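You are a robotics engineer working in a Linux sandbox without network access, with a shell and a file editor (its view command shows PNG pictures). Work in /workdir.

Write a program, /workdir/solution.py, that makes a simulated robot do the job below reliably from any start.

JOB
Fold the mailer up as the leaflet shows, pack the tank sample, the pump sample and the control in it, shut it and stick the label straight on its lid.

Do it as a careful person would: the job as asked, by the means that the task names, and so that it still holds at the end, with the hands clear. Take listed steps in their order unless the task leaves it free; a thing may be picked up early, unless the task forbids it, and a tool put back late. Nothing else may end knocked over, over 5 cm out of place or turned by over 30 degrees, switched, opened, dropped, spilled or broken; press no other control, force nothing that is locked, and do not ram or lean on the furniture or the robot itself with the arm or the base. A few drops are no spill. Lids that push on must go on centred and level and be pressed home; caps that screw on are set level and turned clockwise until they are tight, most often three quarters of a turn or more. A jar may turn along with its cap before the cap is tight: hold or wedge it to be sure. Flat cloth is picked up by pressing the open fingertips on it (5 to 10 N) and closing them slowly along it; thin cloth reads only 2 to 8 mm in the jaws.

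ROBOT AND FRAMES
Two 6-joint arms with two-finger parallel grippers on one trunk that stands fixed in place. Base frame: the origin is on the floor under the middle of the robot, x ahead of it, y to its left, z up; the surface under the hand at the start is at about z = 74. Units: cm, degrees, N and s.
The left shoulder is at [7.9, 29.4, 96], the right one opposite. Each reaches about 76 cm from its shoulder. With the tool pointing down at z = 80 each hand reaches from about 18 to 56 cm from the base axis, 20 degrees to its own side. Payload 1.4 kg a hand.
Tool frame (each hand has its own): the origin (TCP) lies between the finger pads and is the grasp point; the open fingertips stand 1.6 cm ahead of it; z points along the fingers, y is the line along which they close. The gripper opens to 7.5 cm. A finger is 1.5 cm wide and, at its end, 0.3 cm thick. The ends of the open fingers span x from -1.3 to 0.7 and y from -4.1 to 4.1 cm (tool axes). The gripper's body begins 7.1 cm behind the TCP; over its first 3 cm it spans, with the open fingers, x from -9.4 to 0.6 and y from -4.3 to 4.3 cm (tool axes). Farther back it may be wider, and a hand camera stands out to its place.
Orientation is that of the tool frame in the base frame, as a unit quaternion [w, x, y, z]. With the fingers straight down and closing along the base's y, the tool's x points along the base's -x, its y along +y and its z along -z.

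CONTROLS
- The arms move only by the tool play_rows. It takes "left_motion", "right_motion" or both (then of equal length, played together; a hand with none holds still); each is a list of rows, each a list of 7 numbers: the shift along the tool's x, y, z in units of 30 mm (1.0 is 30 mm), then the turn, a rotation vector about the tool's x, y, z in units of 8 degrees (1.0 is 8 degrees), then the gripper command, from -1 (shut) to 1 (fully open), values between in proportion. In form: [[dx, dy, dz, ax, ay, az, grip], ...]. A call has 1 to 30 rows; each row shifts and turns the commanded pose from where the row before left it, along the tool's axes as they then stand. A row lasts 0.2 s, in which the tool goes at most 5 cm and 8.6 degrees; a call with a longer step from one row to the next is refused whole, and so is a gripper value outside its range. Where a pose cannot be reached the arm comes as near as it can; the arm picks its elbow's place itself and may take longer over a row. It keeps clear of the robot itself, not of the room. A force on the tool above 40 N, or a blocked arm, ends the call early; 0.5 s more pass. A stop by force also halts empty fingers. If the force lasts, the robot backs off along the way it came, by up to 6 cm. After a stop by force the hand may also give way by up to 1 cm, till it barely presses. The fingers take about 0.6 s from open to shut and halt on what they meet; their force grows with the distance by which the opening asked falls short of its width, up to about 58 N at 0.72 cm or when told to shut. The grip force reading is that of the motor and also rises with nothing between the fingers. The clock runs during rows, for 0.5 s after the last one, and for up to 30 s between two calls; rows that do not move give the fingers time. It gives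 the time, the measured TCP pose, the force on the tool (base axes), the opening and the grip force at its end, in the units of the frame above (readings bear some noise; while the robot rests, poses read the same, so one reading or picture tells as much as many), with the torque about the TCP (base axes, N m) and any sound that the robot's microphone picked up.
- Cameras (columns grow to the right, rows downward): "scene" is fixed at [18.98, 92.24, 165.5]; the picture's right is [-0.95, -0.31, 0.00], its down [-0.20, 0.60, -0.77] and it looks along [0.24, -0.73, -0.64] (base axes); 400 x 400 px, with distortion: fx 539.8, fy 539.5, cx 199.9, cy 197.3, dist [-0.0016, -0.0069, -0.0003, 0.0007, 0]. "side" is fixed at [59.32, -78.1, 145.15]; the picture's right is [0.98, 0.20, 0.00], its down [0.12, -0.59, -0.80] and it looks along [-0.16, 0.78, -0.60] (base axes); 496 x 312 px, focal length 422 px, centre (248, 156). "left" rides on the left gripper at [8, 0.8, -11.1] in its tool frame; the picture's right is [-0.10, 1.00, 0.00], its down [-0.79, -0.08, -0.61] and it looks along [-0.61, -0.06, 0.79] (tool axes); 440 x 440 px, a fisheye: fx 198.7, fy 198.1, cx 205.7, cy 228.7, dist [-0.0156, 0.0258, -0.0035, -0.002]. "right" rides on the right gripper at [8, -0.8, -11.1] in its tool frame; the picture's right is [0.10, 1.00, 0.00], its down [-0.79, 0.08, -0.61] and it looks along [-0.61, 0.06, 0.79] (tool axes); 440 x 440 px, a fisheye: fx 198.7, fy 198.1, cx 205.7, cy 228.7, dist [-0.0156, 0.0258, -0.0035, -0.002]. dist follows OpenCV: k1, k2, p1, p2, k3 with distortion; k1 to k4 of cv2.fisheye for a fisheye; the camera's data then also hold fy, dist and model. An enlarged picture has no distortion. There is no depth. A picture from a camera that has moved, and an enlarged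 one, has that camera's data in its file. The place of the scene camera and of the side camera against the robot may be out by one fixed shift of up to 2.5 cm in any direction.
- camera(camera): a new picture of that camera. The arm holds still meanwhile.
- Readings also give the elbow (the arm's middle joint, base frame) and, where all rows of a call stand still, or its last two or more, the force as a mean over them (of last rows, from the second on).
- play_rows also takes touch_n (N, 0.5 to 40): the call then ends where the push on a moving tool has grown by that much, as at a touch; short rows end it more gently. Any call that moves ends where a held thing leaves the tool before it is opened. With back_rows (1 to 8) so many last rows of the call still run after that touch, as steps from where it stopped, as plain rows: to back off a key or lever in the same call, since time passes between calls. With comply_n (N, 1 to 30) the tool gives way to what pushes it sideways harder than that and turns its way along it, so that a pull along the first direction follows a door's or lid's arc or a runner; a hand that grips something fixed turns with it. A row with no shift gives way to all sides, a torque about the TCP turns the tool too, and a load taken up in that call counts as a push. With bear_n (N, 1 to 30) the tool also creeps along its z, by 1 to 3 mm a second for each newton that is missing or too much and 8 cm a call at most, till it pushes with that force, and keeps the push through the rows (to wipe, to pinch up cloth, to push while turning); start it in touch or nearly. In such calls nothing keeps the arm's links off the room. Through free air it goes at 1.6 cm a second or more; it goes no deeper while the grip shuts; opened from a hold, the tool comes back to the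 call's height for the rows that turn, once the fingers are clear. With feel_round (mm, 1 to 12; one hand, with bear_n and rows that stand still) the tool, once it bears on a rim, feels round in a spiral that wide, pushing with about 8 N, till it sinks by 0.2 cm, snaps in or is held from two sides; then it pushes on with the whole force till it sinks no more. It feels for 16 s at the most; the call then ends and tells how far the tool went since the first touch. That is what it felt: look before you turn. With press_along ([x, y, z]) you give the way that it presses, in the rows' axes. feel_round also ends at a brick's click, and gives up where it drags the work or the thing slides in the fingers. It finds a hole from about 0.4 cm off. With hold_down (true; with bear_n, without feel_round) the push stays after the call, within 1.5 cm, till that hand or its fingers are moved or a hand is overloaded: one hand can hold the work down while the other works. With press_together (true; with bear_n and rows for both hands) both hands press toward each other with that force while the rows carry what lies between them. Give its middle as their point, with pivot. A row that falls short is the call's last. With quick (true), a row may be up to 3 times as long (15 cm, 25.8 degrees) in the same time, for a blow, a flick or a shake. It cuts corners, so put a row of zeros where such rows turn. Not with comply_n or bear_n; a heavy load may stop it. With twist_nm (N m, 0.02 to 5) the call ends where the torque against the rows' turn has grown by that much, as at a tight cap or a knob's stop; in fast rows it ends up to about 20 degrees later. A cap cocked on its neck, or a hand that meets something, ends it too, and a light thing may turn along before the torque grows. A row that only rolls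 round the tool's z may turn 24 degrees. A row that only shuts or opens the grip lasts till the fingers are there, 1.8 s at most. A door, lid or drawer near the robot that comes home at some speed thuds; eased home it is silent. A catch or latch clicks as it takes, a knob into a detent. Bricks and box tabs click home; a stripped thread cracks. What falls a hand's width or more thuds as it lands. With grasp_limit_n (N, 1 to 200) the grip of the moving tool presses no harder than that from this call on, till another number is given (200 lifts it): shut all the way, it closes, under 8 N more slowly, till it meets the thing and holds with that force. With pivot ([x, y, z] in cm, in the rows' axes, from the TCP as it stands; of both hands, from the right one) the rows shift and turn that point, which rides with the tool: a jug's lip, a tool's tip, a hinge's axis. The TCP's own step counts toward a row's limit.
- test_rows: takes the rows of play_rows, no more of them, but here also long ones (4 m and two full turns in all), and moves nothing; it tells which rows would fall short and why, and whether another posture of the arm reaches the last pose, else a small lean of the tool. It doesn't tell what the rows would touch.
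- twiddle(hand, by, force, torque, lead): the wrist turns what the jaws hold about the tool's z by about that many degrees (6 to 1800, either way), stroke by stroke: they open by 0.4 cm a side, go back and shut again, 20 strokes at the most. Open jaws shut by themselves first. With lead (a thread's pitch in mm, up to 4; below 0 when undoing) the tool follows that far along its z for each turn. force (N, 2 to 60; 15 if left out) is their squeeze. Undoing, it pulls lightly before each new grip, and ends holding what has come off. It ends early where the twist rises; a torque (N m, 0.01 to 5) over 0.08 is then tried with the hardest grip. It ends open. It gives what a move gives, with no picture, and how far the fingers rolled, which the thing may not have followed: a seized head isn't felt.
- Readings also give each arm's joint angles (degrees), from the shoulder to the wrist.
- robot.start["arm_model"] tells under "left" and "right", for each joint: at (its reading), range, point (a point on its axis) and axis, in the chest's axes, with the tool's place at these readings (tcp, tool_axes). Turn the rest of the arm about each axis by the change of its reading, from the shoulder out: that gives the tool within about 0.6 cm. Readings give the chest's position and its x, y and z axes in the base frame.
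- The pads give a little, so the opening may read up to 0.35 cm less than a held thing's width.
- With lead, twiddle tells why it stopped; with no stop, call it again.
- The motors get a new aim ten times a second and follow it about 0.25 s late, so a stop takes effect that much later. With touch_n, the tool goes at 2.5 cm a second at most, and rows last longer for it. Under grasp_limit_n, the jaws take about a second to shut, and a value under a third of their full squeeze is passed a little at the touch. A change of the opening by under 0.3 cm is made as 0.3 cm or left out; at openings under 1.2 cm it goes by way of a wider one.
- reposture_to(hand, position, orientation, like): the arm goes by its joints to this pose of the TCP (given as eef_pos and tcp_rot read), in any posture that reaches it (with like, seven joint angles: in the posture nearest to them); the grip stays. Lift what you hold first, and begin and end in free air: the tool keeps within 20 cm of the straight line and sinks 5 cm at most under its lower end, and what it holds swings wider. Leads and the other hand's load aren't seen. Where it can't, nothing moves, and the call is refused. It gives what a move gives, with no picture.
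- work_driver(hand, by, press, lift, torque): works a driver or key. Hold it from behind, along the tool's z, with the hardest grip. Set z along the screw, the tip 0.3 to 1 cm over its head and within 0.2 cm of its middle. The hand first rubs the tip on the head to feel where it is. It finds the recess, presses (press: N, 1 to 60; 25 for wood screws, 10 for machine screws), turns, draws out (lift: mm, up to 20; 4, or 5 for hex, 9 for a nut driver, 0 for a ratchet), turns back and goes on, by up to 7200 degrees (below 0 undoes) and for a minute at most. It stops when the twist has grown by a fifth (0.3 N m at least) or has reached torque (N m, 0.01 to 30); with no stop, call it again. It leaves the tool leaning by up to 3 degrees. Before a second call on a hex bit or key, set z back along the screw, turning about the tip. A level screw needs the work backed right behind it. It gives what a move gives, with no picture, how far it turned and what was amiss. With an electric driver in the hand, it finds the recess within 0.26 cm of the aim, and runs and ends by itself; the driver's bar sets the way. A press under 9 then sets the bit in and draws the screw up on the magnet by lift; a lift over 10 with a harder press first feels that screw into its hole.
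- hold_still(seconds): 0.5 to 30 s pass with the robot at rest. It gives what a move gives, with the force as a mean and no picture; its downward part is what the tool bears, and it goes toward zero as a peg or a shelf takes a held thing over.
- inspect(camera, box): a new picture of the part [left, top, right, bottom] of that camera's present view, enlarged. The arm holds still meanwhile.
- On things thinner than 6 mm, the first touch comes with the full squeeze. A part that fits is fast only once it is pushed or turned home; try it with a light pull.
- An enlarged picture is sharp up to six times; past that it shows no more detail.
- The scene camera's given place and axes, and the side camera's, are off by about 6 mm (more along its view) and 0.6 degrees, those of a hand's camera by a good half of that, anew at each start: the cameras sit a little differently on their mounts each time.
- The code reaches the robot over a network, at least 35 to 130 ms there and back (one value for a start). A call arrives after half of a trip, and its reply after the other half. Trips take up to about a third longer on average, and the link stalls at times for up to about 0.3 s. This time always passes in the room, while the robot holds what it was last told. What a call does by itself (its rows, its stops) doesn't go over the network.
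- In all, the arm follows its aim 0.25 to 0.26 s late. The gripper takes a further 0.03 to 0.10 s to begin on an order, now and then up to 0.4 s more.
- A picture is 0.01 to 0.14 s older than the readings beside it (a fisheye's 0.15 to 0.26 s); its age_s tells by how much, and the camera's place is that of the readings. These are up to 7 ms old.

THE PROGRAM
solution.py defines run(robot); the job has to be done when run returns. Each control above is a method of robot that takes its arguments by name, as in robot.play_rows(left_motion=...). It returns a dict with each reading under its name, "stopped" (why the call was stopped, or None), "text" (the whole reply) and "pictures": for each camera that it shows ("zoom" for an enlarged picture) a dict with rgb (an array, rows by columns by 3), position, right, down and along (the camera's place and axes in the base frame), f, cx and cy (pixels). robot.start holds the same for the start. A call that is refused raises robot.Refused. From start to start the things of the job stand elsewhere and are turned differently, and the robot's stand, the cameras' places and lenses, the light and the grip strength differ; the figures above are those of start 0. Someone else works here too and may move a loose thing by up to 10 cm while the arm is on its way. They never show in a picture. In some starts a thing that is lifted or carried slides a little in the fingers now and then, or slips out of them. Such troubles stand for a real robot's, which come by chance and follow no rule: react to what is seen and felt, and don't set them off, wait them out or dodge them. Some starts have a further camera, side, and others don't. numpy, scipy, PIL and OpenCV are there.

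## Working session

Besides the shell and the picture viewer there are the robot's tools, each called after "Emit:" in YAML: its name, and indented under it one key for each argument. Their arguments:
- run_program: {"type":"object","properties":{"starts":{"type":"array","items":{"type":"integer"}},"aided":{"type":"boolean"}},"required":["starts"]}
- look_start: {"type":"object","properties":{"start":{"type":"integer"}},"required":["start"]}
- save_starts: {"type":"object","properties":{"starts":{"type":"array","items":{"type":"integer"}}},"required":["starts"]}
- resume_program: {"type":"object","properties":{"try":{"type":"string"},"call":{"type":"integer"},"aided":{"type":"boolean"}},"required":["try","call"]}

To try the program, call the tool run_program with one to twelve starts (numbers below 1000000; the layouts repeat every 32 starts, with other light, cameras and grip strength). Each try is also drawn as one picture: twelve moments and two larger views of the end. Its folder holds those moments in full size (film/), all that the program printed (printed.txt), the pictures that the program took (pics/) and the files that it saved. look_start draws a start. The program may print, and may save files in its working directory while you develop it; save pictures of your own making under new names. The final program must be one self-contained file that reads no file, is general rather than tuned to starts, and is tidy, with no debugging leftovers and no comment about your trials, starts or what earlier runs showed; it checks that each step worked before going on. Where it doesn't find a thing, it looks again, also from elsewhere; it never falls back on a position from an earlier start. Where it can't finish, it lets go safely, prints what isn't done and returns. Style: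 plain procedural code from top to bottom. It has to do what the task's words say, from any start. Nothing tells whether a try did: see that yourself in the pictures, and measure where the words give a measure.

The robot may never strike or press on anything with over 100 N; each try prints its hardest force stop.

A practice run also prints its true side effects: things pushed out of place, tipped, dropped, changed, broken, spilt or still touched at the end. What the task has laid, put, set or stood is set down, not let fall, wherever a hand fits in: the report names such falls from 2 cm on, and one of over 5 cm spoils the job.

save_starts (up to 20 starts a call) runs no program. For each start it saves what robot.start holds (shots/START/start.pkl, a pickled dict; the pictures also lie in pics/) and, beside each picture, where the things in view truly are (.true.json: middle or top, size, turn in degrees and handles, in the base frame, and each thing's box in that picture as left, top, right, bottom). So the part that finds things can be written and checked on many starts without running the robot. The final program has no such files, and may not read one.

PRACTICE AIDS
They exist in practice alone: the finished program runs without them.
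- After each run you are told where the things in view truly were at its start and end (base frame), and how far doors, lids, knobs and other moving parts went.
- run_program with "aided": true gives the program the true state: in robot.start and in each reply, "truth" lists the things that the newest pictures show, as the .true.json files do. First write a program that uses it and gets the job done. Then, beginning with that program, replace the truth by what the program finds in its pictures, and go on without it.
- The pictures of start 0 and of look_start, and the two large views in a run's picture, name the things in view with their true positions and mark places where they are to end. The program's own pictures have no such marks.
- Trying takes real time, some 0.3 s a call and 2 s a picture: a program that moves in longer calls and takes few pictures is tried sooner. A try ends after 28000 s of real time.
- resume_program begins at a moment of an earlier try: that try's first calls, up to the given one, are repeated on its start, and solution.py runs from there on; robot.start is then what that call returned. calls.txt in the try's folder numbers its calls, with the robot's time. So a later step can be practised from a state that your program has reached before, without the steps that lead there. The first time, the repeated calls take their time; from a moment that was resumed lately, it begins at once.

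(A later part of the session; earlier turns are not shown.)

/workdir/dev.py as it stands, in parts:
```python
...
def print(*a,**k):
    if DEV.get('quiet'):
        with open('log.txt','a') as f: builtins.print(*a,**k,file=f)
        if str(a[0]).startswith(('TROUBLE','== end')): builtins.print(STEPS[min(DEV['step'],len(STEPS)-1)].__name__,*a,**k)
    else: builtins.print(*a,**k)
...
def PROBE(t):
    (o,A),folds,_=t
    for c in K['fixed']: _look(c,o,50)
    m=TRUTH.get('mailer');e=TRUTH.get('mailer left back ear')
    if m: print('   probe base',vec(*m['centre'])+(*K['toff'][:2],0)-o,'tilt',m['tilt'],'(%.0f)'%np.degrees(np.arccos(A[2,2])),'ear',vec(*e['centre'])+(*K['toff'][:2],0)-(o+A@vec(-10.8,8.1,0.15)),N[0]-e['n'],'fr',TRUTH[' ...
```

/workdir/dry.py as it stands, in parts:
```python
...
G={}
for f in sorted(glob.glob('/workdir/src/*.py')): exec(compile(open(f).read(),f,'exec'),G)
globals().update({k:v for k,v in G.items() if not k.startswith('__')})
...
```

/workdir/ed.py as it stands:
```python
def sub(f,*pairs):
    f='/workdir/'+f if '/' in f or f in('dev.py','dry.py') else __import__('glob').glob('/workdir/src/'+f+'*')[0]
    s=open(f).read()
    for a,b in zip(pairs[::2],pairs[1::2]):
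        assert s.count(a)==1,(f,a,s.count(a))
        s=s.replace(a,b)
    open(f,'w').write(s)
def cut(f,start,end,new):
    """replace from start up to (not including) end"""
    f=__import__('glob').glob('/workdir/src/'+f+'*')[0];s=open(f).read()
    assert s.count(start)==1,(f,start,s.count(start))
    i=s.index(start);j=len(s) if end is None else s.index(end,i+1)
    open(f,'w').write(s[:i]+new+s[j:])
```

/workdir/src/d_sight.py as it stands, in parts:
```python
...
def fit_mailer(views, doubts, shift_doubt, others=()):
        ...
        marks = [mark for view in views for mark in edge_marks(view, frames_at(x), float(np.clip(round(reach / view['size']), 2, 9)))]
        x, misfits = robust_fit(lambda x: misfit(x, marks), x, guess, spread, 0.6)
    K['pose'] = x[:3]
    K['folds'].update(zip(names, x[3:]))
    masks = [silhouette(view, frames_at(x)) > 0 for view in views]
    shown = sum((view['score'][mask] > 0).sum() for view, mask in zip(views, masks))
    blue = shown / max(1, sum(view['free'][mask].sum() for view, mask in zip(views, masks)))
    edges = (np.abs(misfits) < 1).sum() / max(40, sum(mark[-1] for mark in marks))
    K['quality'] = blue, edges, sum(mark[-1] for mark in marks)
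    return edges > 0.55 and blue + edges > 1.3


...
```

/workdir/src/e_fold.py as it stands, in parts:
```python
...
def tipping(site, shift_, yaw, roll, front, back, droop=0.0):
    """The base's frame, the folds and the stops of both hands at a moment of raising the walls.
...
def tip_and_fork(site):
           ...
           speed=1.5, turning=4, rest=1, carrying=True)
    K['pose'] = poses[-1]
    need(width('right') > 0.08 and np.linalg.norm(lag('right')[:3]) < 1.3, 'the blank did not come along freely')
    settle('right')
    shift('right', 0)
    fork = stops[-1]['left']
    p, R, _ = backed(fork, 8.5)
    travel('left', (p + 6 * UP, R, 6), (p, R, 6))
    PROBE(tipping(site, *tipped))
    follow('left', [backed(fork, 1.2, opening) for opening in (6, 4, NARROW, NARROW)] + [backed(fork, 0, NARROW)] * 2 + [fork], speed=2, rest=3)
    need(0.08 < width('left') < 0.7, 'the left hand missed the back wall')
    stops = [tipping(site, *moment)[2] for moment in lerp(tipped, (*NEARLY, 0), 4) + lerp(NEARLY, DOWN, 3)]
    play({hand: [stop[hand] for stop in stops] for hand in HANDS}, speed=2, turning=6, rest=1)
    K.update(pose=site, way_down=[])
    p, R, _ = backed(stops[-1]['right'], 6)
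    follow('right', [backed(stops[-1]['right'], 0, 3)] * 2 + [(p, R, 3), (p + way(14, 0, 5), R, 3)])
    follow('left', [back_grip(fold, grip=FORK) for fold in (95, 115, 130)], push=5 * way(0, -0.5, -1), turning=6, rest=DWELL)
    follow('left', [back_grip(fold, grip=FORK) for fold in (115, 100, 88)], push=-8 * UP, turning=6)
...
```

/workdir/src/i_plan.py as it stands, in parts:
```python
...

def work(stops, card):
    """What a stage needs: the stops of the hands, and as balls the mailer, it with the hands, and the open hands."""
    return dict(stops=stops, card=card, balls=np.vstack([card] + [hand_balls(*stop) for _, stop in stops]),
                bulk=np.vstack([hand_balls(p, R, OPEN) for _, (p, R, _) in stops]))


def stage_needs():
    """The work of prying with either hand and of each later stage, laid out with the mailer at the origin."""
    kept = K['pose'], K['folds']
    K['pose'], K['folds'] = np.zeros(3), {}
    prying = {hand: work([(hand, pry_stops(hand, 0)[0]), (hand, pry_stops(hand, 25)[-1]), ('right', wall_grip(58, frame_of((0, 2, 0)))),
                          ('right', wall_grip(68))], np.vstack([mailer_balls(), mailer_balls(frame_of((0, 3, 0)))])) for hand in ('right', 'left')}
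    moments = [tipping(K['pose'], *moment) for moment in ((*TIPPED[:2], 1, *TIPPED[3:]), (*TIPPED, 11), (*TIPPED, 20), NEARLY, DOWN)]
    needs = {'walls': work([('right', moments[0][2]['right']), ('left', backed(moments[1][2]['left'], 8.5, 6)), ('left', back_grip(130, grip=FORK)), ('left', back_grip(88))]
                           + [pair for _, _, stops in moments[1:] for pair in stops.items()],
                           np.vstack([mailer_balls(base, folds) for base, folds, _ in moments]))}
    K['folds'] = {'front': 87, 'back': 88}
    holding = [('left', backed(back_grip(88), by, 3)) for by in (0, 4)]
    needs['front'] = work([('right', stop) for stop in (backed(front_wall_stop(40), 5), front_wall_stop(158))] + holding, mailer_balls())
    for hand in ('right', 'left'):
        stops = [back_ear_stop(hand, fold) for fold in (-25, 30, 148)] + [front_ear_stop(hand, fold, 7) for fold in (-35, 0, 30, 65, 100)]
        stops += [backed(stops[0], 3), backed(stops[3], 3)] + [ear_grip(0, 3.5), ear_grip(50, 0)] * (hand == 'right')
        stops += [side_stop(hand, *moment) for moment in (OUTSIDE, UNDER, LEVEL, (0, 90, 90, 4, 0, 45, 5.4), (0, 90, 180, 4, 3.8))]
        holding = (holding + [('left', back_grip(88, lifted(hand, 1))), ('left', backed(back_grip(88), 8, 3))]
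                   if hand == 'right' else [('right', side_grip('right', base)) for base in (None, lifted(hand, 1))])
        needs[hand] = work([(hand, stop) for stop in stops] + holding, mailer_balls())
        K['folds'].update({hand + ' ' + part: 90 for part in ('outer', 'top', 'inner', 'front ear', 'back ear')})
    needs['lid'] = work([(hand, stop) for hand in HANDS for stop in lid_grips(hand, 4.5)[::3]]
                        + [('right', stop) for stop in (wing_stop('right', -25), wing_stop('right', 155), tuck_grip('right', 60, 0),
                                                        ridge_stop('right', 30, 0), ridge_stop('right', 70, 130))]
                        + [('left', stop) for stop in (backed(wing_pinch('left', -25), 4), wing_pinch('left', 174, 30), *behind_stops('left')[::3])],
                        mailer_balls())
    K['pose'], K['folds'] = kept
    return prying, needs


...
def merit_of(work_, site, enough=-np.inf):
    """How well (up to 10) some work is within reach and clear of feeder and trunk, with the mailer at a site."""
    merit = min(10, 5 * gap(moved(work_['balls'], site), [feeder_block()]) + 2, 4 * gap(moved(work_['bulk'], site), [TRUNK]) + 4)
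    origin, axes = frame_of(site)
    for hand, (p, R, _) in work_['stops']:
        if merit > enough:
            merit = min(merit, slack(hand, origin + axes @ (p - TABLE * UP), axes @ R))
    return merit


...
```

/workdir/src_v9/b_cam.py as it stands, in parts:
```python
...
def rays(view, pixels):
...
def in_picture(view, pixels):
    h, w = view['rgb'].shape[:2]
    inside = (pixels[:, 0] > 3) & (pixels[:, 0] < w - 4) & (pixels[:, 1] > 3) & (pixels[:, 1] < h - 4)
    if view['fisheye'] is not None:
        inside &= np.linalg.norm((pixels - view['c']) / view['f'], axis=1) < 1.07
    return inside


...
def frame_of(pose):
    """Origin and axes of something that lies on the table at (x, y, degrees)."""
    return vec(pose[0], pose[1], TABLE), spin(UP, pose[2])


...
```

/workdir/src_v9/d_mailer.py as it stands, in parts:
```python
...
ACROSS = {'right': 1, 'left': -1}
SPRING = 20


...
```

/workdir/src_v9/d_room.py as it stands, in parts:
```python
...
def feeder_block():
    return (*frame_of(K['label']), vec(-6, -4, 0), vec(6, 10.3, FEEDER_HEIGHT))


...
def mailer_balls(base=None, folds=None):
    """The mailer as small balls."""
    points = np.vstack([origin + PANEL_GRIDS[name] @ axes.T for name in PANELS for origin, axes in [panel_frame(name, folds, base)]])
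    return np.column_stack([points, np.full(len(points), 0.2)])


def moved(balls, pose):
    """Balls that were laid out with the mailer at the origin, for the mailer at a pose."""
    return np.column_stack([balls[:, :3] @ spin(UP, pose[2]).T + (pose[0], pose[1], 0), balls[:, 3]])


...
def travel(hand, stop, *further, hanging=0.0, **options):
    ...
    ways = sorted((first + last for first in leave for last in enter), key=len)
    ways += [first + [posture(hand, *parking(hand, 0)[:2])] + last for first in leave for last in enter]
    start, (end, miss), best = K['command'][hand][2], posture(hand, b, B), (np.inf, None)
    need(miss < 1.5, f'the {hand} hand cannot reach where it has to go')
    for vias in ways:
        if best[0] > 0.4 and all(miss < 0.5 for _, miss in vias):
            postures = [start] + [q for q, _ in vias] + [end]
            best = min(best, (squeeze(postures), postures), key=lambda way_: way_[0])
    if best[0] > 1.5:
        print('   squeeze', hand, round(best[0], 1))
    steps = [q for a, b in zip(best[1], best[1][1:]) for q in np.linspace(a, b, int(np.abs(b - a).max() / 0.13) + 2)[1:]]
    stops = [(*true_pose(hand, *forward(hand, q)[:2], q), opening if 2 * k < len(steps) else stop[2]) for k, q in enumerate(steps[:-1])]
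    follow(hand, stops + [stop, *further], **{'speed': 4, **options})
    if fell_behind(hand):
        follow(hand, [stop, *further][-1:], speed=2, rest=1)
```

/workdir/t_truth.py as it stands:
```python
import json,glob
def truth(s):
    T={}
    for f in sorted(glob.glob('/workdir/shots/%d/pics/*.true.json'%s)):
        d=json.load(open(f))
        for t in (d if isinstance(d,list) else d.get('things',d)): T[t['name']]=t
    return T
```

```bash
cd /workdir; python3 - <<'E'
from ed import *
sub('i_','''def work(stops, card):
    """What a stage needs: the stops of the hands, and as balls the mailer, it with the hands, and the open hands."""
    return dict(stops=stops, card=card, balls''','''def work(stops, card, pin=(0, 0, 0)):
    """What a stage needs: the stops of the hands, a point to press on, and as balls the mailer, it with the hands, and the open hands."""
    return dict(stops=stops, pin=pin, card=card, balls''',
'''np.vstack([mailer_balls(), mailer_balls(frame_of((0, 3, 0)))])) for hand in ('right', 'left')}''',
'''np.vstack([mailer_balls(), mailer_balls(frame_of((0, 3, 0)))]),
                         (3.5 * ACROSS[hand], -3.15, 0)) for hand in ('right', 'left')}''',
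'''is within reach and clear of feeder and trunk, with the mailer at a site."""
    merit = min(10, 5 * gap(moved(work_['balls'], site), [feeder_block()]) + 2, 4 * gap(moved(work_['bulk'], site), [TRUNK]) + 4)
    origin, axes = frame_of(site)
''','''is within reach, on the table and clear of feeder and trunk, with the mailer at a site."""
    origin, axes = frame_of(site)
    merit = min(10, 5 * gap(moved(work_['balls'], site), [feeder_block()]) + 2, 4 * gap(moved(work_['bulk'], site), [TRUNK]) + 4,
                5 * ((origin + axes @ work_['pin'])[0] - K['near']))
''')
E
(UPTO=4 OMP_NUM_THREADS=1 python3 dry.py 3 4 30 | cut -c1-200 > /tmp/d1 &  UPTO=4 OMP_NUM_THREADS=1 python3 dry.py 31 13 11| cut -c1-200; wait; cat /tmp/d1); for r in 163 164 171 180; do grep -m1 -A1 '^== 1' runs/123_start$r/log.txt >/dev/null; grep -m1 'w\[' runs/123_start$r/log.txt; done
```

```text
31 w[41 -2 -85] p[41 6 -65] r[41 -2 -85] l[41 -2 -90] l[41 0 -90] f[41 -2 -85] 8left 1 t=128
      raise_back_w:feeder=-0.2 
13 w[41 -2 -85] p[38 -6 -95] r[41 -2 -85] l[41 -2 -90] l[41 0 -90] f[41 -2 -85] 10right 2 t=141
11 w[41 -2 -85] p[42.5 10 -60] r[41 2 -80] l[41 -2 -90] l[41 0 -90] f[41 2 -80] 10left 3 t=160
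3 w[41 -2 -85] p[42.5 10 -60] r[41 4 -80] l[41 -2 -90] l[41 0 -90] f[41 4 -80] 10left 5 t=203
4 w[41 -2 -85] p[42.5 10 -60] r[41 -2 -85] l[41 -2 -90] l[41 0 -90] f[41 -2 -85] 10left 5 t=201
30 w[41 -2 -85] p[41 10 -70] r[42.5 -6 -90] l[41 -2 -90] l[41 0 -90] f[42.5 -6 -90] 9left 1 t=140
   w[41.25 -4 -90] p[41.25 0 -65] r[41.25 4 -80] l[41.25 -2 -90] l[41.25 0 -90] f[41.25 4 -80]
   w[41 -2 -85] p[41 -2 -65] r[41 2 -80] l[41 -2 -95] l[41 0 -90] f[41 2 -80]
   w[41.25 -2 -85] p[41.25 0 -65] r[41.25 -8 -90] l[41.25 -2 -95] l[41.25 0 -90] f[41.25 -8 -90]
   w[41.25 -2 -85] p[41.25 -2 -60] r[41.25 -2 -85] l[41.25 -2 -90] l[41.25 0 -85] f[41.25 -2 -85]
```

```bash
cd /workdir; python3 - <<'E'
from ed import *
sub('i_',"[0] - K['near']))","[0] - K['near']) + 1)")
E
(UPTO=4 OMP_NUM_THREADS=1 python3 dry.py 3 30 | cut -c1-200 > /tmp/d1 &  UPTO=4 OMP_NUM_THREADS=1 python3 dry.py 31 13 | cut -c1-200; wait; cat /tmp/d1); cat src/b_cam.py | head -75; sed -n 76,140p src/c_survey.py
```

```text
31 w[41 -2 -85] p[41 8 -65] r[41 -2 -85] l[41 -2 -90] l[41 0 -90] f[41 -2 -85] 9left 1 t=128
      raise_back_w:feeder=-0.2 
13 w[41 -2 -85] p[38 -6 -95] r[41 -2 -85] l[41 -2 -90] l[41 0 -90] f[41 -2 -85] 10right 2 t=141
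3 w[41 -2 -85] p[41 8 -65] r[41 4 -80] l[41 -2 -90] l[41 0 -90] f[41 4 -80] 9left 5 t=202
30 w[41 -2 -85] p[41 12 -70] r[42.5 -6 -90] l[41 -2 -90] l[41 0 -90] f[42.5 -6 -90] 10left 1 t=141


# ---------------------------------------------------------------- cameras

def view_of(picture):
    """A picture with its camera as a place and a matrix of the axes right, down and along."""
    u, _, v = np.linalg.svd(np.column_stack([picture['right'], picture['down'], picture['along']]))
    return dict(rgb=picture['rgb'], p=np.array(picture['position'], float), R=u @ v,
                f=vec(picture['f'], picture.get('fy', picture['f'])), c=vec(picture['cx'], picture['cy']) - 0.5,
                fisheye=picture['dist'] if picture.get('model') == 'fisheye' else None)


def project(view, points):
    X = (np.atleast_2d(points) - view['p']) @ view['R']
    if view['fisheye'] is None:
        return X[:, :2] / np.maximum(X[:, 2:], 1e-3) * view['f'] + view['c']
    k = view['fisheye']
    r = np.hypot(X[:, 0], X[:, 1]) + 1e-9
    t = np.minimum(np.arctan2(r, X[:, 2]), 1.45)
    s = t * t
    return X[:, :2] * (t * (1 + s * (k[0] + s * (k[1] + s * (k[2] + s * k[3])))) / r)[:, None] * view['f'] + view['c']


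def rays(view, pixels):
    m = (np.atleast_2d(pixels) - view['c']) / view['f']
    r = np.linalg.norm(m, axis=1) + 1e-9
    t = np.arctan(r)
    if view['fisheye'] is not None:
        k, t = view['fisheye'], r
        for _ in range(5):
            s = np.minimum(t * t, 2.1)
            t = r / (1 + s * (k[0] + s * (k[1] + s * (k[2] + s * k[3]))))
    return np.column_stack([m * (np.sin(t) / r)[:, None], np.cos(t)]) @ view['R'].T


def on_level(view, pixels, z):
    d = rays(view, pixels)
    return view['p'] + d * ((z - view['p'][2]) / np.minimum(d[:, 2], -1e-3))[:, None]


def in_picture(view, pixels):
    h, w = view['rgb'].shape[:2]
    inside = (pixels[:, 0] > 3) & (pixels[:, 0] < w - 4) & (pixels[:, 1] > 3) & (pixels[:, 1] < h - 4)
    if view['fisheye'] is not None:
        inside &= np.linalg.norm((pixels - view['c']) / view['f'], axis=1) < 1.07
    return inside


def nudged(view, x):
    """The view with its camera shifted by x[:3] and turned by x[3:]."""
    return dict(view, p=view['p'] + x[:3], R=turn(x[3:]) @ view['R'])


def hand_view(hand, picture):
    """A hand camera's picture with the readings and the camera's given place in the tool frame."""
    view = view_of(picture)
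    p, R, q = reading(hand)
    view.update(hand=hand, reading=(p, R, q), width=width(hand), mount=(R.T @ (view['p'] - p), R.T @ view['R']))
    return placed(view)


def placed(view, error=None):
    """A hand camera's view, put where the calibration says that the camera is."""
    e = K['error'][view['hand']] if error is None else error
    p, R = true_pose(view['hand'], *view['reading'], e)
    return dict(view, p=p + R @ (view['mount'][0] + e[18:21]), R=R @ turn(e[21:24]) @ view['mount'][1], tool=(p, R))


def aim_of(camera):
    """A camera as it now stands, with an old picture."""
    view = K['cameras'][camera]
    return with_arms(placed(dict(view, reading=reading(camera))) if camera in HANDS else nudged(view, K['fixed'][camera]))


def look(camera, at=None, size=46.0):


def way_out(hand):
    """Stops by which a hand that is high over the table goes to wait."""
    return [parking(hand, swing) for swing in np.linspace(0, K['swing'][hand], 3)]


# Stands of a hand over the blank: the fingers' lean ahead and inward, the camera's azimuth and the height.
STANDS = ((0.1, 0.1, 170, 17), (0.7, 0.1, 180, 13), (0.5, 0.7, 130, 13), (0, 0.9, 90, 13), (0, 0.1, 95, 13), (0.3, 0.4, 215, 13))


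def survey(hand, stands):
    """Look at the flat blank from several sides, to learn where the hand truly is."""
    side, views, count = SIDE[hand], [], len(K['sights'])
    follow(hand, way_out(hand)[::-1])
    for ahead, inward, azimuth, height in stands:
        R = tool((ahead, -side * inward, -1), (cos(azimuth), side * sin(azimuth), 0))
        p = within_reach(hand, 0.6 * place(0, 3, 0) + 0.4 * vec(43, 0, TABLE) + vec(-3, 3 * side, height), R)
        if p is None or not move(hand, p, R, OPEN, rest=1):
            continue
        views.append(look(hand))
        if sight_blank(aimed_at_blank(views[-1]), (16, 10, 6, 3, 2)):
            calibrate()
    if len(views) > 3:
        K['tips'][hand] = fingertip_shift(views)
        calibrate()
    follow(hand, way_out(hand), rest=1)
    need(len(K['sights']) - count >= 0.6 * len(stands), f'the {hand} camera does not make out the blank')


def overview(hand):
    """A hand's view from high over its own side of the table."""
    travel(hand, (vec(38, 25 * SIDE[hand], 96), tool((0.35, 0, -1), (-1, 0, 0)), OPEN), rest=1)
    return look(hand)


def calibrate_on_blank():
    """Find the flat blank, and use it to bring both arms and the fixed cameras into one frame."""
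    K.update(sights=[], tips={}, error={hand: ERROR_MEAN.copy() for hand in HANDS}, swing={hand: best_swing(hand) for hand in HANDS})
    for hand in HANDS:
        resume_from_reading(hand)
    play({hand: way_out(hand) for hand in HANDS}, rest=1)
    views = fixed_views()
    K['pose'], share = search_blank(views, np.arange(0, 360, 4))
    if share < 0.7:
        K['pose'], share = search_blank(views + [overview(hand) for hand in HANDS], np.arange(0, 360, 4))
        park(*HANDS)
    need(share > 0.4, 'the blank is not in view')
    for hand, stands in (('left', STANDS[1:]), ('right', STANDS), ('left', STANDS[:1])):
        survey(hand, stands)
    for _ in range(3):
        worst = max(range(len(K['sights'])), key=lambda k: K['sights'][k]['misfit'])
        if K['sights'][worst]['misfit'] > 5 and worst < len(K['sights']) - 1:
            del K['sights'][worst]
            calibrate()
    need(max(sight['misfit'] for sight in K['sights']) < 5, 'the blank did not lie still')
    for camera in list(K['fixed']):
        view = look(camera, place(0, 5, 0), 60)
        fitted, _, count = fit_camera_to_blank(aimed_at_blank(view), K['pose'], (10, 6, 3, 2), 0.03)
        K['fixed'][camera] = np.r_[fitted['p'] - view['p'], rotvec(fitted['R'] @ view['R'].T)]
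        if count < 50:
            del K['fixed'][camera]
```

```bash
cd /workdir; python3 - <<'E'
from ed import *
sub('e_',"    PROBE(tipping(site, *tipped))\n","")
E
cat > build.py <<'E'
import glob,re
s=''.join(open(f).read() for f in sorted(glob.glob('/workdir/src/*.py')))
for line in ("    if best[0] > 1.5:\n        print('   squeeze', hand, round(best[0], 1))\n","    K['quality'] = blue, edges, sum(mark[-1] for mark in marks)\n","SPRING = 20\n"):
    assert s.count(line)==1,line
    s=s.replace(line,'')
a,b=s.index('def rays('),s.index('def in_picture(');s=s[:a]+s[b:]
names=set(re.findall(r'^def (\w+)',s,re.M))|set(n for l in re.findall(r'^([A-Z_, ]+) =',s,re.M) for n in l.split(', '))
print('unused',[n for n in names if len(re.findall(r'\b%s\b'%n,s))<2])
compile(s,'solution.py','exec');open('/workdir/clean.py','w').write(s);print(s.count('\n'),'lines; longest',max(map(len,s.split('\n'))))
E
python3 build.py; cat solution.py; df -h /workdir | tail -1
```

```text
unused ['    X', 'run', '    A', '        J', '        Q', '    R', '        R']
2588 lines; longest 173
import sys; sys.path.insert(0,'/workdir')
from dev import *
def run(robot):
    DEV['quiet']=True
    steps(robot,tries=4)
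/dev/vda        252G   14G   68G  17% /
```

Emit:
run_program:
  starts: [209,217,218,221,222,193,200,207,203,204,197,219]
  aided: true

```text
start 209: the program ran to its end; ended at 890 s after 580 calls; force stops 0; side effects: none; picture: runs/124_start209/film.png
truly, at the start (base frame, cm): mailer middle [33.0, -4.3, 74.1], turned -74.0 degrees; tank sample middle [55.6, 18.6, 75.7], turned 133.0 degrees; mailer inside top [33.4, -4.2, 74.3], turned -74.0 degrees; pump sample middle [44.8, 33.8, 75.7], turned 144.0 degrees; control middle [59.1, 12.4, 75.7], turned -5.0 degrees; label middle [32.8, -33.6, 81.5], turned -91.0 degrees; white lead middle [33.4, 49.0, 74.2]; mailer right front ear middle [28.4, -16.8, 74.1], turned to -0.0 degrees (shut 90.0, open 0.0); mailer right outer wall middle [36.3, -15.5, 74.1], turned to -0.0 degrees (shut 90.0, open 0.0); mailer front wall middle [25.3, -6.5, 74.1], turned to 0.0 degrees (shut 90.0, open 0.0); mailer right wall top middle [37.2, -18.7, 74.1], turned to -0.0 degrees (shut 90.0, open 0.0); mailer right inner wall middle [38.1, -21.7, 74.1], turned to -0.0 degrees (shut 90.0, open 0.0); mailer right back ear middle [43.6, -12.4, 74.1], turned to 0.0 degrees (shut 90.0, open 0.0); red lead middle [33.4, 61.0, 74.2]; mailer back wall middle [40.7, -2.0, 74.1], turned to -0.0 degrees (shut 90.0, open 0.0); label feeder middle [37.1, -33.7, 77.7], turned -91.0 degrees
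truly, at the end (base frame, cm): mailer middle [40.5, -1.1, 74.1], turned -88.0 degrees; tank sample middle [39.8, -5.9, 76.0], turned 59.0 degrees; mailer inside top [40.9, -1.1, 74.3], turned -88.0 degrees; pump sample middle [39.6, -1.1, 76.0], turned 67.0 degrees; control middle [39.3, 3.5, 76.0], turned -81.0 degrees; label middle [40.8, -3.0, 79.9], turned -87.0 degrees; label feeder middle [37.1, -33.7, 77.7], turned -91.0 degrees; white lead middle [33.4, 49.0, 74.2]; white plug middle [45.4, 46.8, 74.6], turned -90.0 degrees; white plug middle [45.4, 51.2, 74.6], turned -90.0 degrees; red lead middle [33.4, 61.0, 74.2]; red plug middle [45.4, 58.8, 74.6], turned -90.0 degrees; mailer right wall top middle [40.8, -9.7, 79.9], turned to 91.6 degrees (shut 90.0, open 0.0); red plug middle [45.4, 63.2, 74.6], turned -90.0 degrees; mailer right front ear middle [37.9, -9.7, 76.9], turned to 89.4 degrees (shut 90.0, open 0.0); mailer right outer wall middle [40.8, -10.0, 77.1], turned to 89.5 degrees (shut 90.0, open 0.0)
truly, parts that move: mailer right front ear turns from 90 (shut) to 0 (open) degrees: -0 at the start, -44.6 to 144.7 on the way, 89.4 at the end; mailer right outer wall turns from 90 (shut) to 0 (open) degrees: -0 at the start, -0 to 90.4 on the way, 89.5 at the end; mailer front wall turns from 90 (shut) to 0 (open) degrees: 0 at the start, 0 to 153.2 on the way, 89.3 at the end; mailer right wall top turns from 90 (shut) to 0 (open) degrees: -0 at the start, -0 to 96.5 on the way, 91.6 at the end; mailer right inner wall turns from 90 (shut) to 0 (open) degrees: -0 at the start, -0 to 101.7 on the way, 87.7 at the end; mailer right back ear turns from 90 (shut) to 0 (open) degrees: 0 at the start, 0 to 134.3 on the way, 89.4 at the end; mailer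 back wall turns from 90 (shut) to 0 (open) degrees: -0 at the start, -2.1 to 128.4 on the way, 91.1 at the end; mailer left back ear turns from 90 (shut) to 0 (open) degrees: 0 at the start, -6.6 to 136.8 on the way, 89.4 at the end
stick_label == end call 580 t=890 wall=3021

start 217: the program ran to its end; ended at 1102 s after 684 calls; force stops 0; side effects: none; picture: runs/124_start217/film.png
truly, at the start (base frame, cm): mailer middle [37.0, -4.3, 74.1], turned -31.0 degrees; tank sample middle [48.5, 33.8, 75.7], turned -163.0 degrees; mailer inside top [37.2, -4.0, 74.3], turned -31.0 degrees; pump sample middle [41.5, 27.1, 75.7], turned -75.0 degrees; control middle [29.0, 16.2, 75.7], turned -64.0 degrees; label middle [44.5, -27.4, 81.5], turned -123.0 degrees; mailer left front ear middle [23.7, -5.6, 74.1], turned to -0.0 degrees (shut 90.0, open 0.0); mailer front wall middle [32.9, -11.2, 74.1], turned to 0.0 degrees (shut 90.0, open 0.0); mailer left outer wall middle [26.9, 1.7, 74.1], turned to -0.0 degrees (shut 90.0, open 0.0); mailer left wall top middle [24.1, 3.4, 74.1], turned to -0.0 degrees (shut 90.0, open 0.0); white lead middle [33.4, 49.0, 74.2]; mailer left inner wall middle [21.4, 5.0, 74.1], turned to -0.0 degrees (shut 90.0, open 0.0); red lead middle [33.4, 61.0, 74.2]; mailer right front ear middle [42.2, -16.6, 74.1], turned to -0.0 degrees (shut 90.0, open 0.0); mailer left back ear middle [31.8, 8.0, 74.1], turned to 0.0 degrees (shut 90.0, open 0.0); mailer back wall middle [41.1, 2.6, 74.1], turned to -0.0 degrees (shut 90.0, open 0.0)
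truly, at the end (base frame, cm): mailer middle [38.6, -1.9, 74.1], turned -93.0 degrees; tank sample middle [37.9, -7.0, 76.0], turned 116.0 degrees; mailer inside top [39.0, -1.9, 74.3], turned -93.0 degrees; pump sample middle [37.8, -1.5, 76.0], turned -135.0 degrees; control middle [38.6, 2.9, 76.0], turned 115.0 degrees; label middle [37.9, -4.0, 79.9], turned -94.0 degrees; white lead middle [33.4, 49.0, 74.2]; red lead middle [33.4, 61.0, 74.2]; white plug middle [45.4, 46.8, 74.6], turned -90.0 degrees; white plug middle [45.4, 51.2, 74.6], turned -90.0 degrees; red plug middle [45.4, 58.8, 74.6], turned -90.0 degrees; red plug middle [45.4, 63.2, 74.6], turned -90.0 degrees
truly, parts that move: mailer left front ear turns from 90 (shut) to 0 (open) degrees: -0 at the start, -19.8 to 144.9 on the way, 89.4 at the end; mailer front wall turns from 90 (shut) to 0 (open) degrees: 0 at the start, 0 to 145.4 on the way, 89.2 at the end; mailer left outer wall turns from 90 (shut) to 0 (open) degrees: -0 at the start, -0 to 90.4 on the way, 89.5 at the end; mailer left wall top turns from 90 (shut) to 0 (open) degrees: -0 at the start, -0 to 98.5 on the way, 87.5 at the end; mailer left inner wall turns from 90 (shut) to 0 (open) degrees: -0 at the start, -0 to 101.3 on the way, 91.8 at the end; mailer right front ear turns from 90 (shut) to 0 (open) degrees: -0 at the start, -19.8 to 146.2 on the way, 89.4 at the end; mailer left back ear turns from 90 (shut) to 0 (open) degrees: 0 at the start, -2.5 to 135.3 on the way, 89.4 at the end; mailer back wall turns from 90 (shut) to 0 (open) degrees: -0 at the start, -2.1 to 128.7 on the way, 91.2 at the end
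shut_lid TROUBLE 496 shut_lid the lid does not stay shut
shut_lid TROUBLE 538 shut_lid the lid does not stay shut
shut_lid TROUBLE 583 shut_lid the lid does not stay shut
stick_label == end call 684 t=1102 wall=3579

start 218: the program ran to its end; ended at 947 s after 631 calls; force stops 0; side effects: none; picture: runs/124_start218/film.png
truly, at the start (base frame, cm): mailer middle [47.8, 8.7, 74.1], turned -168.0 degrees; tank sample middle [47.5, 24.6, 75.7], turned 4.0 degrees; mailer inside top [47.9, 8.4, 74.3], turned -168.0 degrees; pump sample middle [55.1, 28.9, 75.7], turned 8.0 degrees; control middle [65.4, 23.1, 75.7], turned 149.0 degrees; label middle [47.7, -32.6, 81.5], turned -70.0 degrees; mailer right lid wing middle [41.6, -9.0, 74.1], turned to 0.0 degrees (shut 90.0, open 0.0); mailer right back ear middle [39.0, -1.3, 74.1], turned to 0.0 degrees (shut 90.0, open 0.0); mailer right inner wall middle [30.1, 4.9, 74.1], turned to -0.0 degrees (shut 90.0, open 0.0); mailer right wall top middle [33.2, 5.5, 74.1], turned to -0.0 degrees (shut 90.0, open 0.0); mailer right outer wall middle [36.3, 6.2, 74.1], turned to -0.0 degrees (shut 90.0, open 0.0); mailer lid middle [51.2, -6.8, 74.1], turned to -0.0 degrees (shut 90.0, open 0.0); mailer back wall middle [49.5, 0.9, 74.1], turned to -0.0 degrees (shut 90.0, open 0.0); mailer tuck flap middle [52.8, -14.2, 74.1], turned to -0.0 degrees (shut 90.0, open 0.0); white lead middle [38.4, 49.0, 74.2]; mailer right front ear middle [35.6, 14.2, 74.1], turned to -0.0 degrees (shut 90.0, open 0.0)
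truly, at the end (base frame, cm): mailer middle [39.6, 0.1, 74.1], turned -90.0 degrees; tank sample middle [39.6, -4.8, 76.0], turned -71.0 degrees; mailer inside top [40.0, 0.1, 74.3], turned -90.0 degrees; pump sample middle [39.4, 0.5, 76.0], turned -74.0 degrees; control middle [39.5, 4.8, 76.0], turned 82.0 degrees; label middle [39.8, -1.9, 79.9], turned -90.0 degrees; white lead middle [38.4, 49.0, 74.2]; red lead middle [38.4, 61.0, 74.2]; white plug middle [50.4, 46.8, 74.6], turned -90.0 degrees; white plug middle [50.4, 51.2, 74.6], turned -90.0 degrees; red plug middle [50.4, 58.8, 74.6], turned -90.0 degrees; mailer left wall top middle [39.6, 8.6, 80.0], turned to 85.6 degrees (shut 90.0, open 0.0); mailer left front ear middle [36.7, 8.6, 76.9], turned to 89.4 degrees (shut 90.0, open 0.0); mailer left outer wall middle [39.6, 8.9, 77.1], turned to 89.5 degrees (shut 90.0, open 0.0); red plug middle [50.4, 63.2, 74.6], turned -90.0 degrees; mailer left inner wall middle [39.6, 8.2, 77.2], turned to 93.6 degrees (shut 90.0, open 0.0)
truly, parts that move: mailer right lid wing turns from 90 (shut) to 0 (open) degrees: 0 at the start, -0.9 to 150.2 on the way, 89 at the end; mailer right back ear turns from 90 (shut) to 0 (open) degrees: 0 at the start, 0 to 149.7 on the way, 89.5 at the end; mailer right inner wall turns from 90 (shut) to 0 (open) degrees: -0 at the start, -0 to 105.7 on the way, 97.4 at the end; mailer right wall top turns from 90 (shut) to 0 (open) degrees: -0 at the start, -0.1 to 92.4 on the way, 81.8 at the end; mailer right outer wall turns from 90 (shut) to 0 (open) degrees: -0 at the start, -0 to 90.5 on the way, 89.6 at the end; mailer lid turns from 90 (shut) to 0 (open) degrees: -0 at the start, -2.5 to 91.5 on the way, 91.5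 at the end; mailer back wall turns from 90 (shut) to 0 (open) degrees: -0 at the start, -3 to 128.8 on the way, 91.1 at the end; mailer tuck flap turns from 90 (shut) to 0 (open) degrees: -0 at the start, -4.5 to 115.9 on the way, 88 at the end
shut_lid TROUBLE 535 shut_lid the lid does not stay shut
stick_label == end call 631 t=947 wall=3156

start 221: the program ran to its end; ended at 1169 s after 763 calls; force stops 4, the hardest at 40 N; side effects: none; picture: runs/124_start221/film.png
truly, at the start (base frame, cm): mailer middle [39.6, -6.9, 74.1], turned -90.0 degrees; tank sample middle [58.1, 24.5, 75.7], turned -67.0 degrees; mailer inside top [40.0, -6.9, 74.3], turned -90.0 degrees; pump sample middle [47.1, 17.0, 75.7], turned -46.0 degrees; control middle [58.3, 9.7, 75.7], turned 124.0 degrees; label middle [48.1, -35.8, 81.5], turned -74.0 degrees; mailer right outer wall middle [39.6, -18.6, 74.1], turned to -0.0 degrees (shut 90.0, open 0.0); mailer right front ear middle [31.7, -17.6, 74.1], turned to -0.0 degrees (shut 90.0, open 0.0); mailer right wall top middle [39.6, -21.9, 74.1], turned to -0.0 degrees (shut 90.0, open 0.0); mailer right inner wall middle [39.6, -25.0, 74.1], turned to -0.0 degrees (shut 90.0, open 0.0); mailer front wall middle [31.6, -6.9, 74.1], turned to 0.0 degrees (shut 90.0, open 0.0); mailer right back ear middle [47.5, -17.6, 74.1], turned to 0.0 degrees (shut 90.0, open 0.0); white lead middle [38.4, 44.0, 74.2]; red lead middle [38.4, 56.0, 74.2]; mailer back wall middle [47.7, -6.9, 74.1], turned to -0.0 degrees (shut 90.0, open 0.0); mailer right lid wing middle [55.6, -16.7, 74.1], turned to 0.0 degrees (shut 90.0, open 0.0)
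truly, at the end (base frame, cm): mailer middle [40.0, -2.5, 74.1], turned -91.0 degrees; tank sample middle [39.1, -7.6, 76.0], turned -145.0 degrees; mailer inside top [40.4, -2.5, 74.3], turned -91.0 degrees; pump sample middle [39.0, -2.3, 76.0], turned -147.0 degrees; control middle [39.5, 2.7, 76.0], turned 82.0 degrees; label middle [48.1, -35.8, 81.5], turned -74.0 degrees; white lead middle [38.4, 44.0, 74.2]; red lead middle [38.4, 56.0, 74.2]; label feeder middle [52.3, -34.6, 77.7], turned -74.0 degrees; mailer right lid wing middle [40.3, -10.2, 82.5], turned to 90.9 degrees (shut 90.0, open 0.0); mailer right wall top middle [40.0, -11.1, 80.0], turned to 83.2 degrees (shut 90.0, open 0.0); mailer right front ear middle [37.0, -11.0, 76.9], turned to 89.4 degrees (shut 90.0, open 0.0); mailer right outer wall middle [40.0, -11.4, 77.1], turned to 89.6 degrees (shut 90.0, open 0.0); white plug middle [50.4, 46.2, 74.6], turned -90.0 degrees; mailer right inner wall middle [40.0, -10.7, 77.2], turned to 96.0 degrees (shut 90.0, open 0.0); white plug middle [50.4, 41.8, 74.6], turned -90.0 degrees
truly, parts that move: mailer right outer wall turns from 90 (shut) to 0 (open) degrees: -0 at the start, -0 to 90.5 on the way, 89.6 at the end; mailer right front ear turns from 90 (shut) to 0 (open) degrees: -0 at the start, -11.5 to 142.8 on the way, 89.4 at the end; mailer right wall top turns from 90 (shut) to 0 (open) degrees: -0 at the start, -0 to 90.8 on the way, 83.2 at the end; mailer right inner wall turns from 90 (shut) to 0 (open) degrees: -0 at the start, -0.1 to 104.2 on the way, 96 at the end; mailer front wall turns from 90 (shut) to 0 (open) degrees: 0 at the start, 0 to 142 on the way, 89.4 at the end; mailer right back ear turns from 90 (shut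) to 0 (open) degrees: 0 at the start, 0 to 141.5 on the way, 89.4 at the end; mailer back wall turns from 90 (shut) to 0 (open) degrees: -0 at the start, -1.3 to 129 on the way, 90.5 at the end; mailer right lid wing turns from 90 (shut) to 0 (open) degrees: 0 at the start, -0.3 to 155.4 on the way, 90.9 at the end
lift_front_wall TROUBLE 97 pry_front_wall the right hand was stopped (stopped in row 2 (right hand): the force on the tool passed its limit at 40 N (the
lift_front_wall TROUBLE 136 pry_front_wall the right hand was stopped (stopped in row 2 (right hand): the force on the tool passed its limit at 40 N (the
lift_front_wall TROUBLE 197 pry_front_wall the right hand was stopped (stopped in row 2 (right hand): the force on the tool passed its limit at 40 N (the
lift_front_wall TROUBLE 227 pry_front_wall the right hand was stopped (stopped in row 12 (right hand): the force on the tool passed its limit at 40 N (th
shut_lid TROUBLE 624 shut_lid the lid does not stay shut
shut_lid TROUBLE 664 shut_lid the lid does not stay shut
shut_lid TROUBLE 707 shut_lid the lid does not stay shut
shut_lid TROUBLE 750 shut_lid the lid does not stay shut

start 222: the program ran to its end; ended at 1125 s after 714 calls; force stops 1, the hardest at 40 N; side effects: none; picture: runs/124_start222/film.png
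truly, at the start (base frame, cm): mailer middle [47.2, 8.8, 74.1], turned -73.0 degrees; tank sample middle [47.7, 34.0, 75.7], turned -97.0 degrees; mailer inside top [47.6, 8.9, 74.3], turned -73.0 degrees; pump sample middle [66.3, 39.3, 75.7], turned -160.0 degrees; control middle [71.3, 28.2, 75.7], turned 30.0 degrees; label middle [61.9, -17.1, 81.5], turned -85.0 degrees; mailer right front ear middle [42.7, -3.8, 74.1], turned to -0.0 degrees (shut 90.0, open 0.0); mailer front wall middle [39.5, 6.5, 74.1], turned to 0.0 degrees (shut 90.0, open 0.0); mailer right outer wall middle [50.6, -2.5, 74.1], turned to -0.0 degrees (shut 90.0, open 0.0); mailer right wall top middle [51.5, -5.6, 74.1], turned to -0.0 degrees (shut 90.0, open 0.0); mailer right inner wall middle [52.4, -8.6, 74.1], turned to -0.0 degrees (shut 90.0, open 0.0); white lead middle [48.4, 54.0, 74.2]; red lead middle [48.4, 66.0, 74.2]; mailer left front ear middle [36.6, 16.8, 74.1], turned to -0.0 degrees (shut 90.0, open 0.0); mailer right back ear middle [57.9, 0.8, 74.1], turned to 0.0 degrees (shut 90.0, open 0.0); mailer back wall middle [55.0, 11.1, 74.1], turned to -0.0 degrees (shut 90.0, open 0.0)
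truly, at the end (base frame, cm): mailer middle [38.5, -3.9, 74.1], turned -96.0 degrees; tank sample middle [37.8, -8.9, 76.0], turned -178.0 degrees; mailer inside top [38.9, -4.0, 74.3], turned -96.0 degrees; pump sample middle [37.9, -4.0, 76.0], turned 118.0 degrees; control middle [38.6, 1.5, 76.0], turned -59.0 degrees; label middle [61.9, -17.1, 81.5], turned -85.0 degrees; mailer right lid wing middle [38.0, -11.6, 82.5], turned to 90.8 degrees (shut 90.0, open 0.0); mailer right wall top middle [37.7, -12.4, 80.0], turned to 87.7 degrees (shut 90.0, open 0.0); mailer right front ear middle [34.8, -12.1, 76.9], turned to 89.4 degrees (shut 90.0, open 0.0); mailer right outer wall middle [37.6, -12.7, 77.1], turned to 89.5 degrees (shut 90.0, open 0.0); mailer right inner wall middle [37.7, -12.0, 77.2], turned to 91.6 degrees (shut 90.0, open 0.0); mailer right back ear middle [40.5, -12.7, 76.9], turned to 89.4 degrees (shut 90.0, open 0.0); mailer tuck flap middle [34.8, -3.6, 87.0], turned to 66.7 degrees (shut 90.0, open 0.0); mailer lid middle [40.4, -4.1, 83.8], turned to 38.3 degrees (shut 90.0, open 0.0); white lead middle [48.4, 54.0, 74.2]; mailer front wall middle [33.3, -3.4, 77.0], turned to 89.4 degrees (shut 90.0, open 0.0)
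truly, parts that move: mailer right front ear turns from 90 (shut) to 0 (open) degrees: -0 at the start, -34.3 to 145.5 on the way, 89.4 at the end; mailer front wall turns from 90 (shut) to 0 (open) degrees: 0 at the start, 0 to 150.3 on the way, 89.4 at the end; mailer right outer wall turns from 90 (shut) to 0 (open) degrees: -0 at the start, -0 to 90.5 on the way, 89.5 at the end; mailer right wall top turns from 90 (shut) to 0 (open) degrees: -0 at the start, -0 to 94.4 on the way, 87.7 at the end; mailer right inner wall turns from 90 (shut) to 0 (open) degrees: -0 at the start, -0 to 102.2 on the way, 91.6 at the end; mailer left front ear turns from 90 (shut) to 0 (open) degrees: -0 at the start, -34.3 to 147.1 on the way, 89.4 at the end; mailer right back ear turns from 90 (shut) to 0 (open) degrees: 0 at the start, 0 to 148.8 on the way, 89.4 at the end; mailer back wall turns from 90 (shut) to 0 (open) degrees: -0 at the start, -1.4 to 129.4 on the way, 90.8 at the end
pack_jars TROUBLE 425 pack_jars the left hand was stopped (stopped in row 1 (left hand): the force on the tool passed its limit at 40 N (the r
pack_jars TROUBLE 434 pack_jars the control stands where the left hand cannot take it
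pack_jars TROUBLE 449 pack_jars the control stands where the left hand cannot take it
shut_lid TROUBLE 581 shut_lid the lid does not stay shut
shut_lid TROUBLE 622 shut_lid the lid does not stay shut
shut_lid TROUBLE 663 shut_lid the lid does not stay shut
shut_lid TROUBLE 704 shut_lid the lid does not stay shut

start 193: the program ran to its end; ended at 969 s after 616 calls; force stops 0; side effects: none; picture: runs/124_start193/film.png
truly, at the start (base frame, cm): mailer middle [50.8, -9.8, 74.1], turned 74.0 degrees; tank sample middle [50.9, 18.1, 75.7], turned 72.0 degrees; mailer inside top [50.4, -9.7, 74.3], turned 74.0 degrees; pump sample middle [48.7, 26.4, 75.7], turned -85.0 degrees; control middle [58.1, 19.2, 75.7], turned -99.0 degrees; label middle [55.6, -37.4, 81.5], turned -83.0 degrees; white lead middle [43.4, 44.0, 74.2]; red lead middle [43.4, 56.0, 74.2]; mailer left inner wall middle [45.8, -27.3, 74.1], turned to -0.0 degrees (shut 90.0, open 0.0); label feeder middle [59.9, -36.9, 77.7], turned -83.0 degrees; mailer left wall top middle [46.7, -24.2, 74.1], turned to -0.0 degrees (shut 90.0, open 0.0); white plug middle [55.4, 46.2, 74.6], turned -90.0 degrees; white plug middle [55.4, 41.8, 74.6], turned -90.0 degrees; red plug middle [55.4, 53.8, 74.6], turned -90.0 degrees; mailer left outer wall middle [47.6, -21.1, 74.1], turned to -0.0 degrees (shut 90.0, open 0.0); mailer left back ear middle [40.3, -18.0, 74.1], turned to 0.0 degrees (shut 90.0, open 0.0)
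truly, at the end (base frame, cm): mailer middle [38.6, -0.1, 74.1], turned -85.0 degrees; tank sample middle [38.2, -5.3, 76.0], turned -38.0 degrees; mailer inside top [39.0, -0.1, 74.3], turned -85.0 degrees; pump sample middle [37.7, -0.4, 76.0], turned -160.0 degrees; control middle [37.3, 4.5, 76.0], turned -171.0 degrees; label middle [39.2, -2.0, 79.9], turned -85.0 degrees; white lead middle [43.4, 44.0, 74.2]; red lead middle [43.4, 56.0, 74.2]; mailer right wall top middle [39.4, -8.6, 79.9], turned to 91.6 degrees (shut 90.0, open 0.0); mailer right front ear middle [36.4, -8.8, 76.9], turned to 89.4 degrees (shut 90.0, open 0.0); mailer right outer wall middle [39.4, -8.9, 77.1], turned to 89.5 degrees (shut 90.0, open 0.0); label feeder middle [59.9, -36.9, 77.7], turned -83.0 degrees; mailer right inner wall middle [39.3, -8.2, 77.1], turned to 87.7 degrees (shut 90.0, open 0.0); mailer right lid wing middle [39.4, -7.8, 77.6], turned to 90.0 degrees (shut 90.0, open 0.0); mailer right back ear middle [42.2, -8.3, 76.9], turned to 89.4 degrees (shut 90.0, open 0.0); white plug middle [55.4, 46.2, 74.6], turned -90.0 degrees
truly, parts that move: mailer left inner wall turns from 90 (shut) to 0 (open) degrees: -0 at the start, -0.1 to 99.9 on the way, 92.3 at the end; mailer left wall top turns from 90 (shut) to 0 (open) degrees: -0 at the start, -0 to 98.5 on the way, 87 at the end; mailer left outer wall turns from 90 (shut) to 0 (open) degrees: -0 at the start, -0.1 to 90.4 on the way, 89.5 at the end; mailer left back ear turns from 90 (shut) to 0 (open) degrees: 0 at the start, -3.1 to 136.5 on the way, 89.4 at the end; mailer left lid wing turns from 90 (shut) to 0 (open) degrees: 0 at the start, -1.7 to 172 on the way, 103 at the end; mailer left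 front ear turns from 90 (shut) to 0 (open) degrees: -0 at the start, -31.9 to 147.5 on the way, 89.4 at the end; mailer back wall turns from 90 (shut) to 0 (open) degrees: -0 at the start, -1.3 to 128.4 on the way, 91.1 at the end; mailer right back ear turns from 90 (shut) to 0 (open) degrees: 0 at the start, 0 to 147.9 on the way, 89.4 at the end
stick_label == end call 615 t=969 wall=3344

start 200: the program ran to its end; ended at 1407 s after 835 calls; force stops 0; side effects: none; picture: runs/124_start200/film.png
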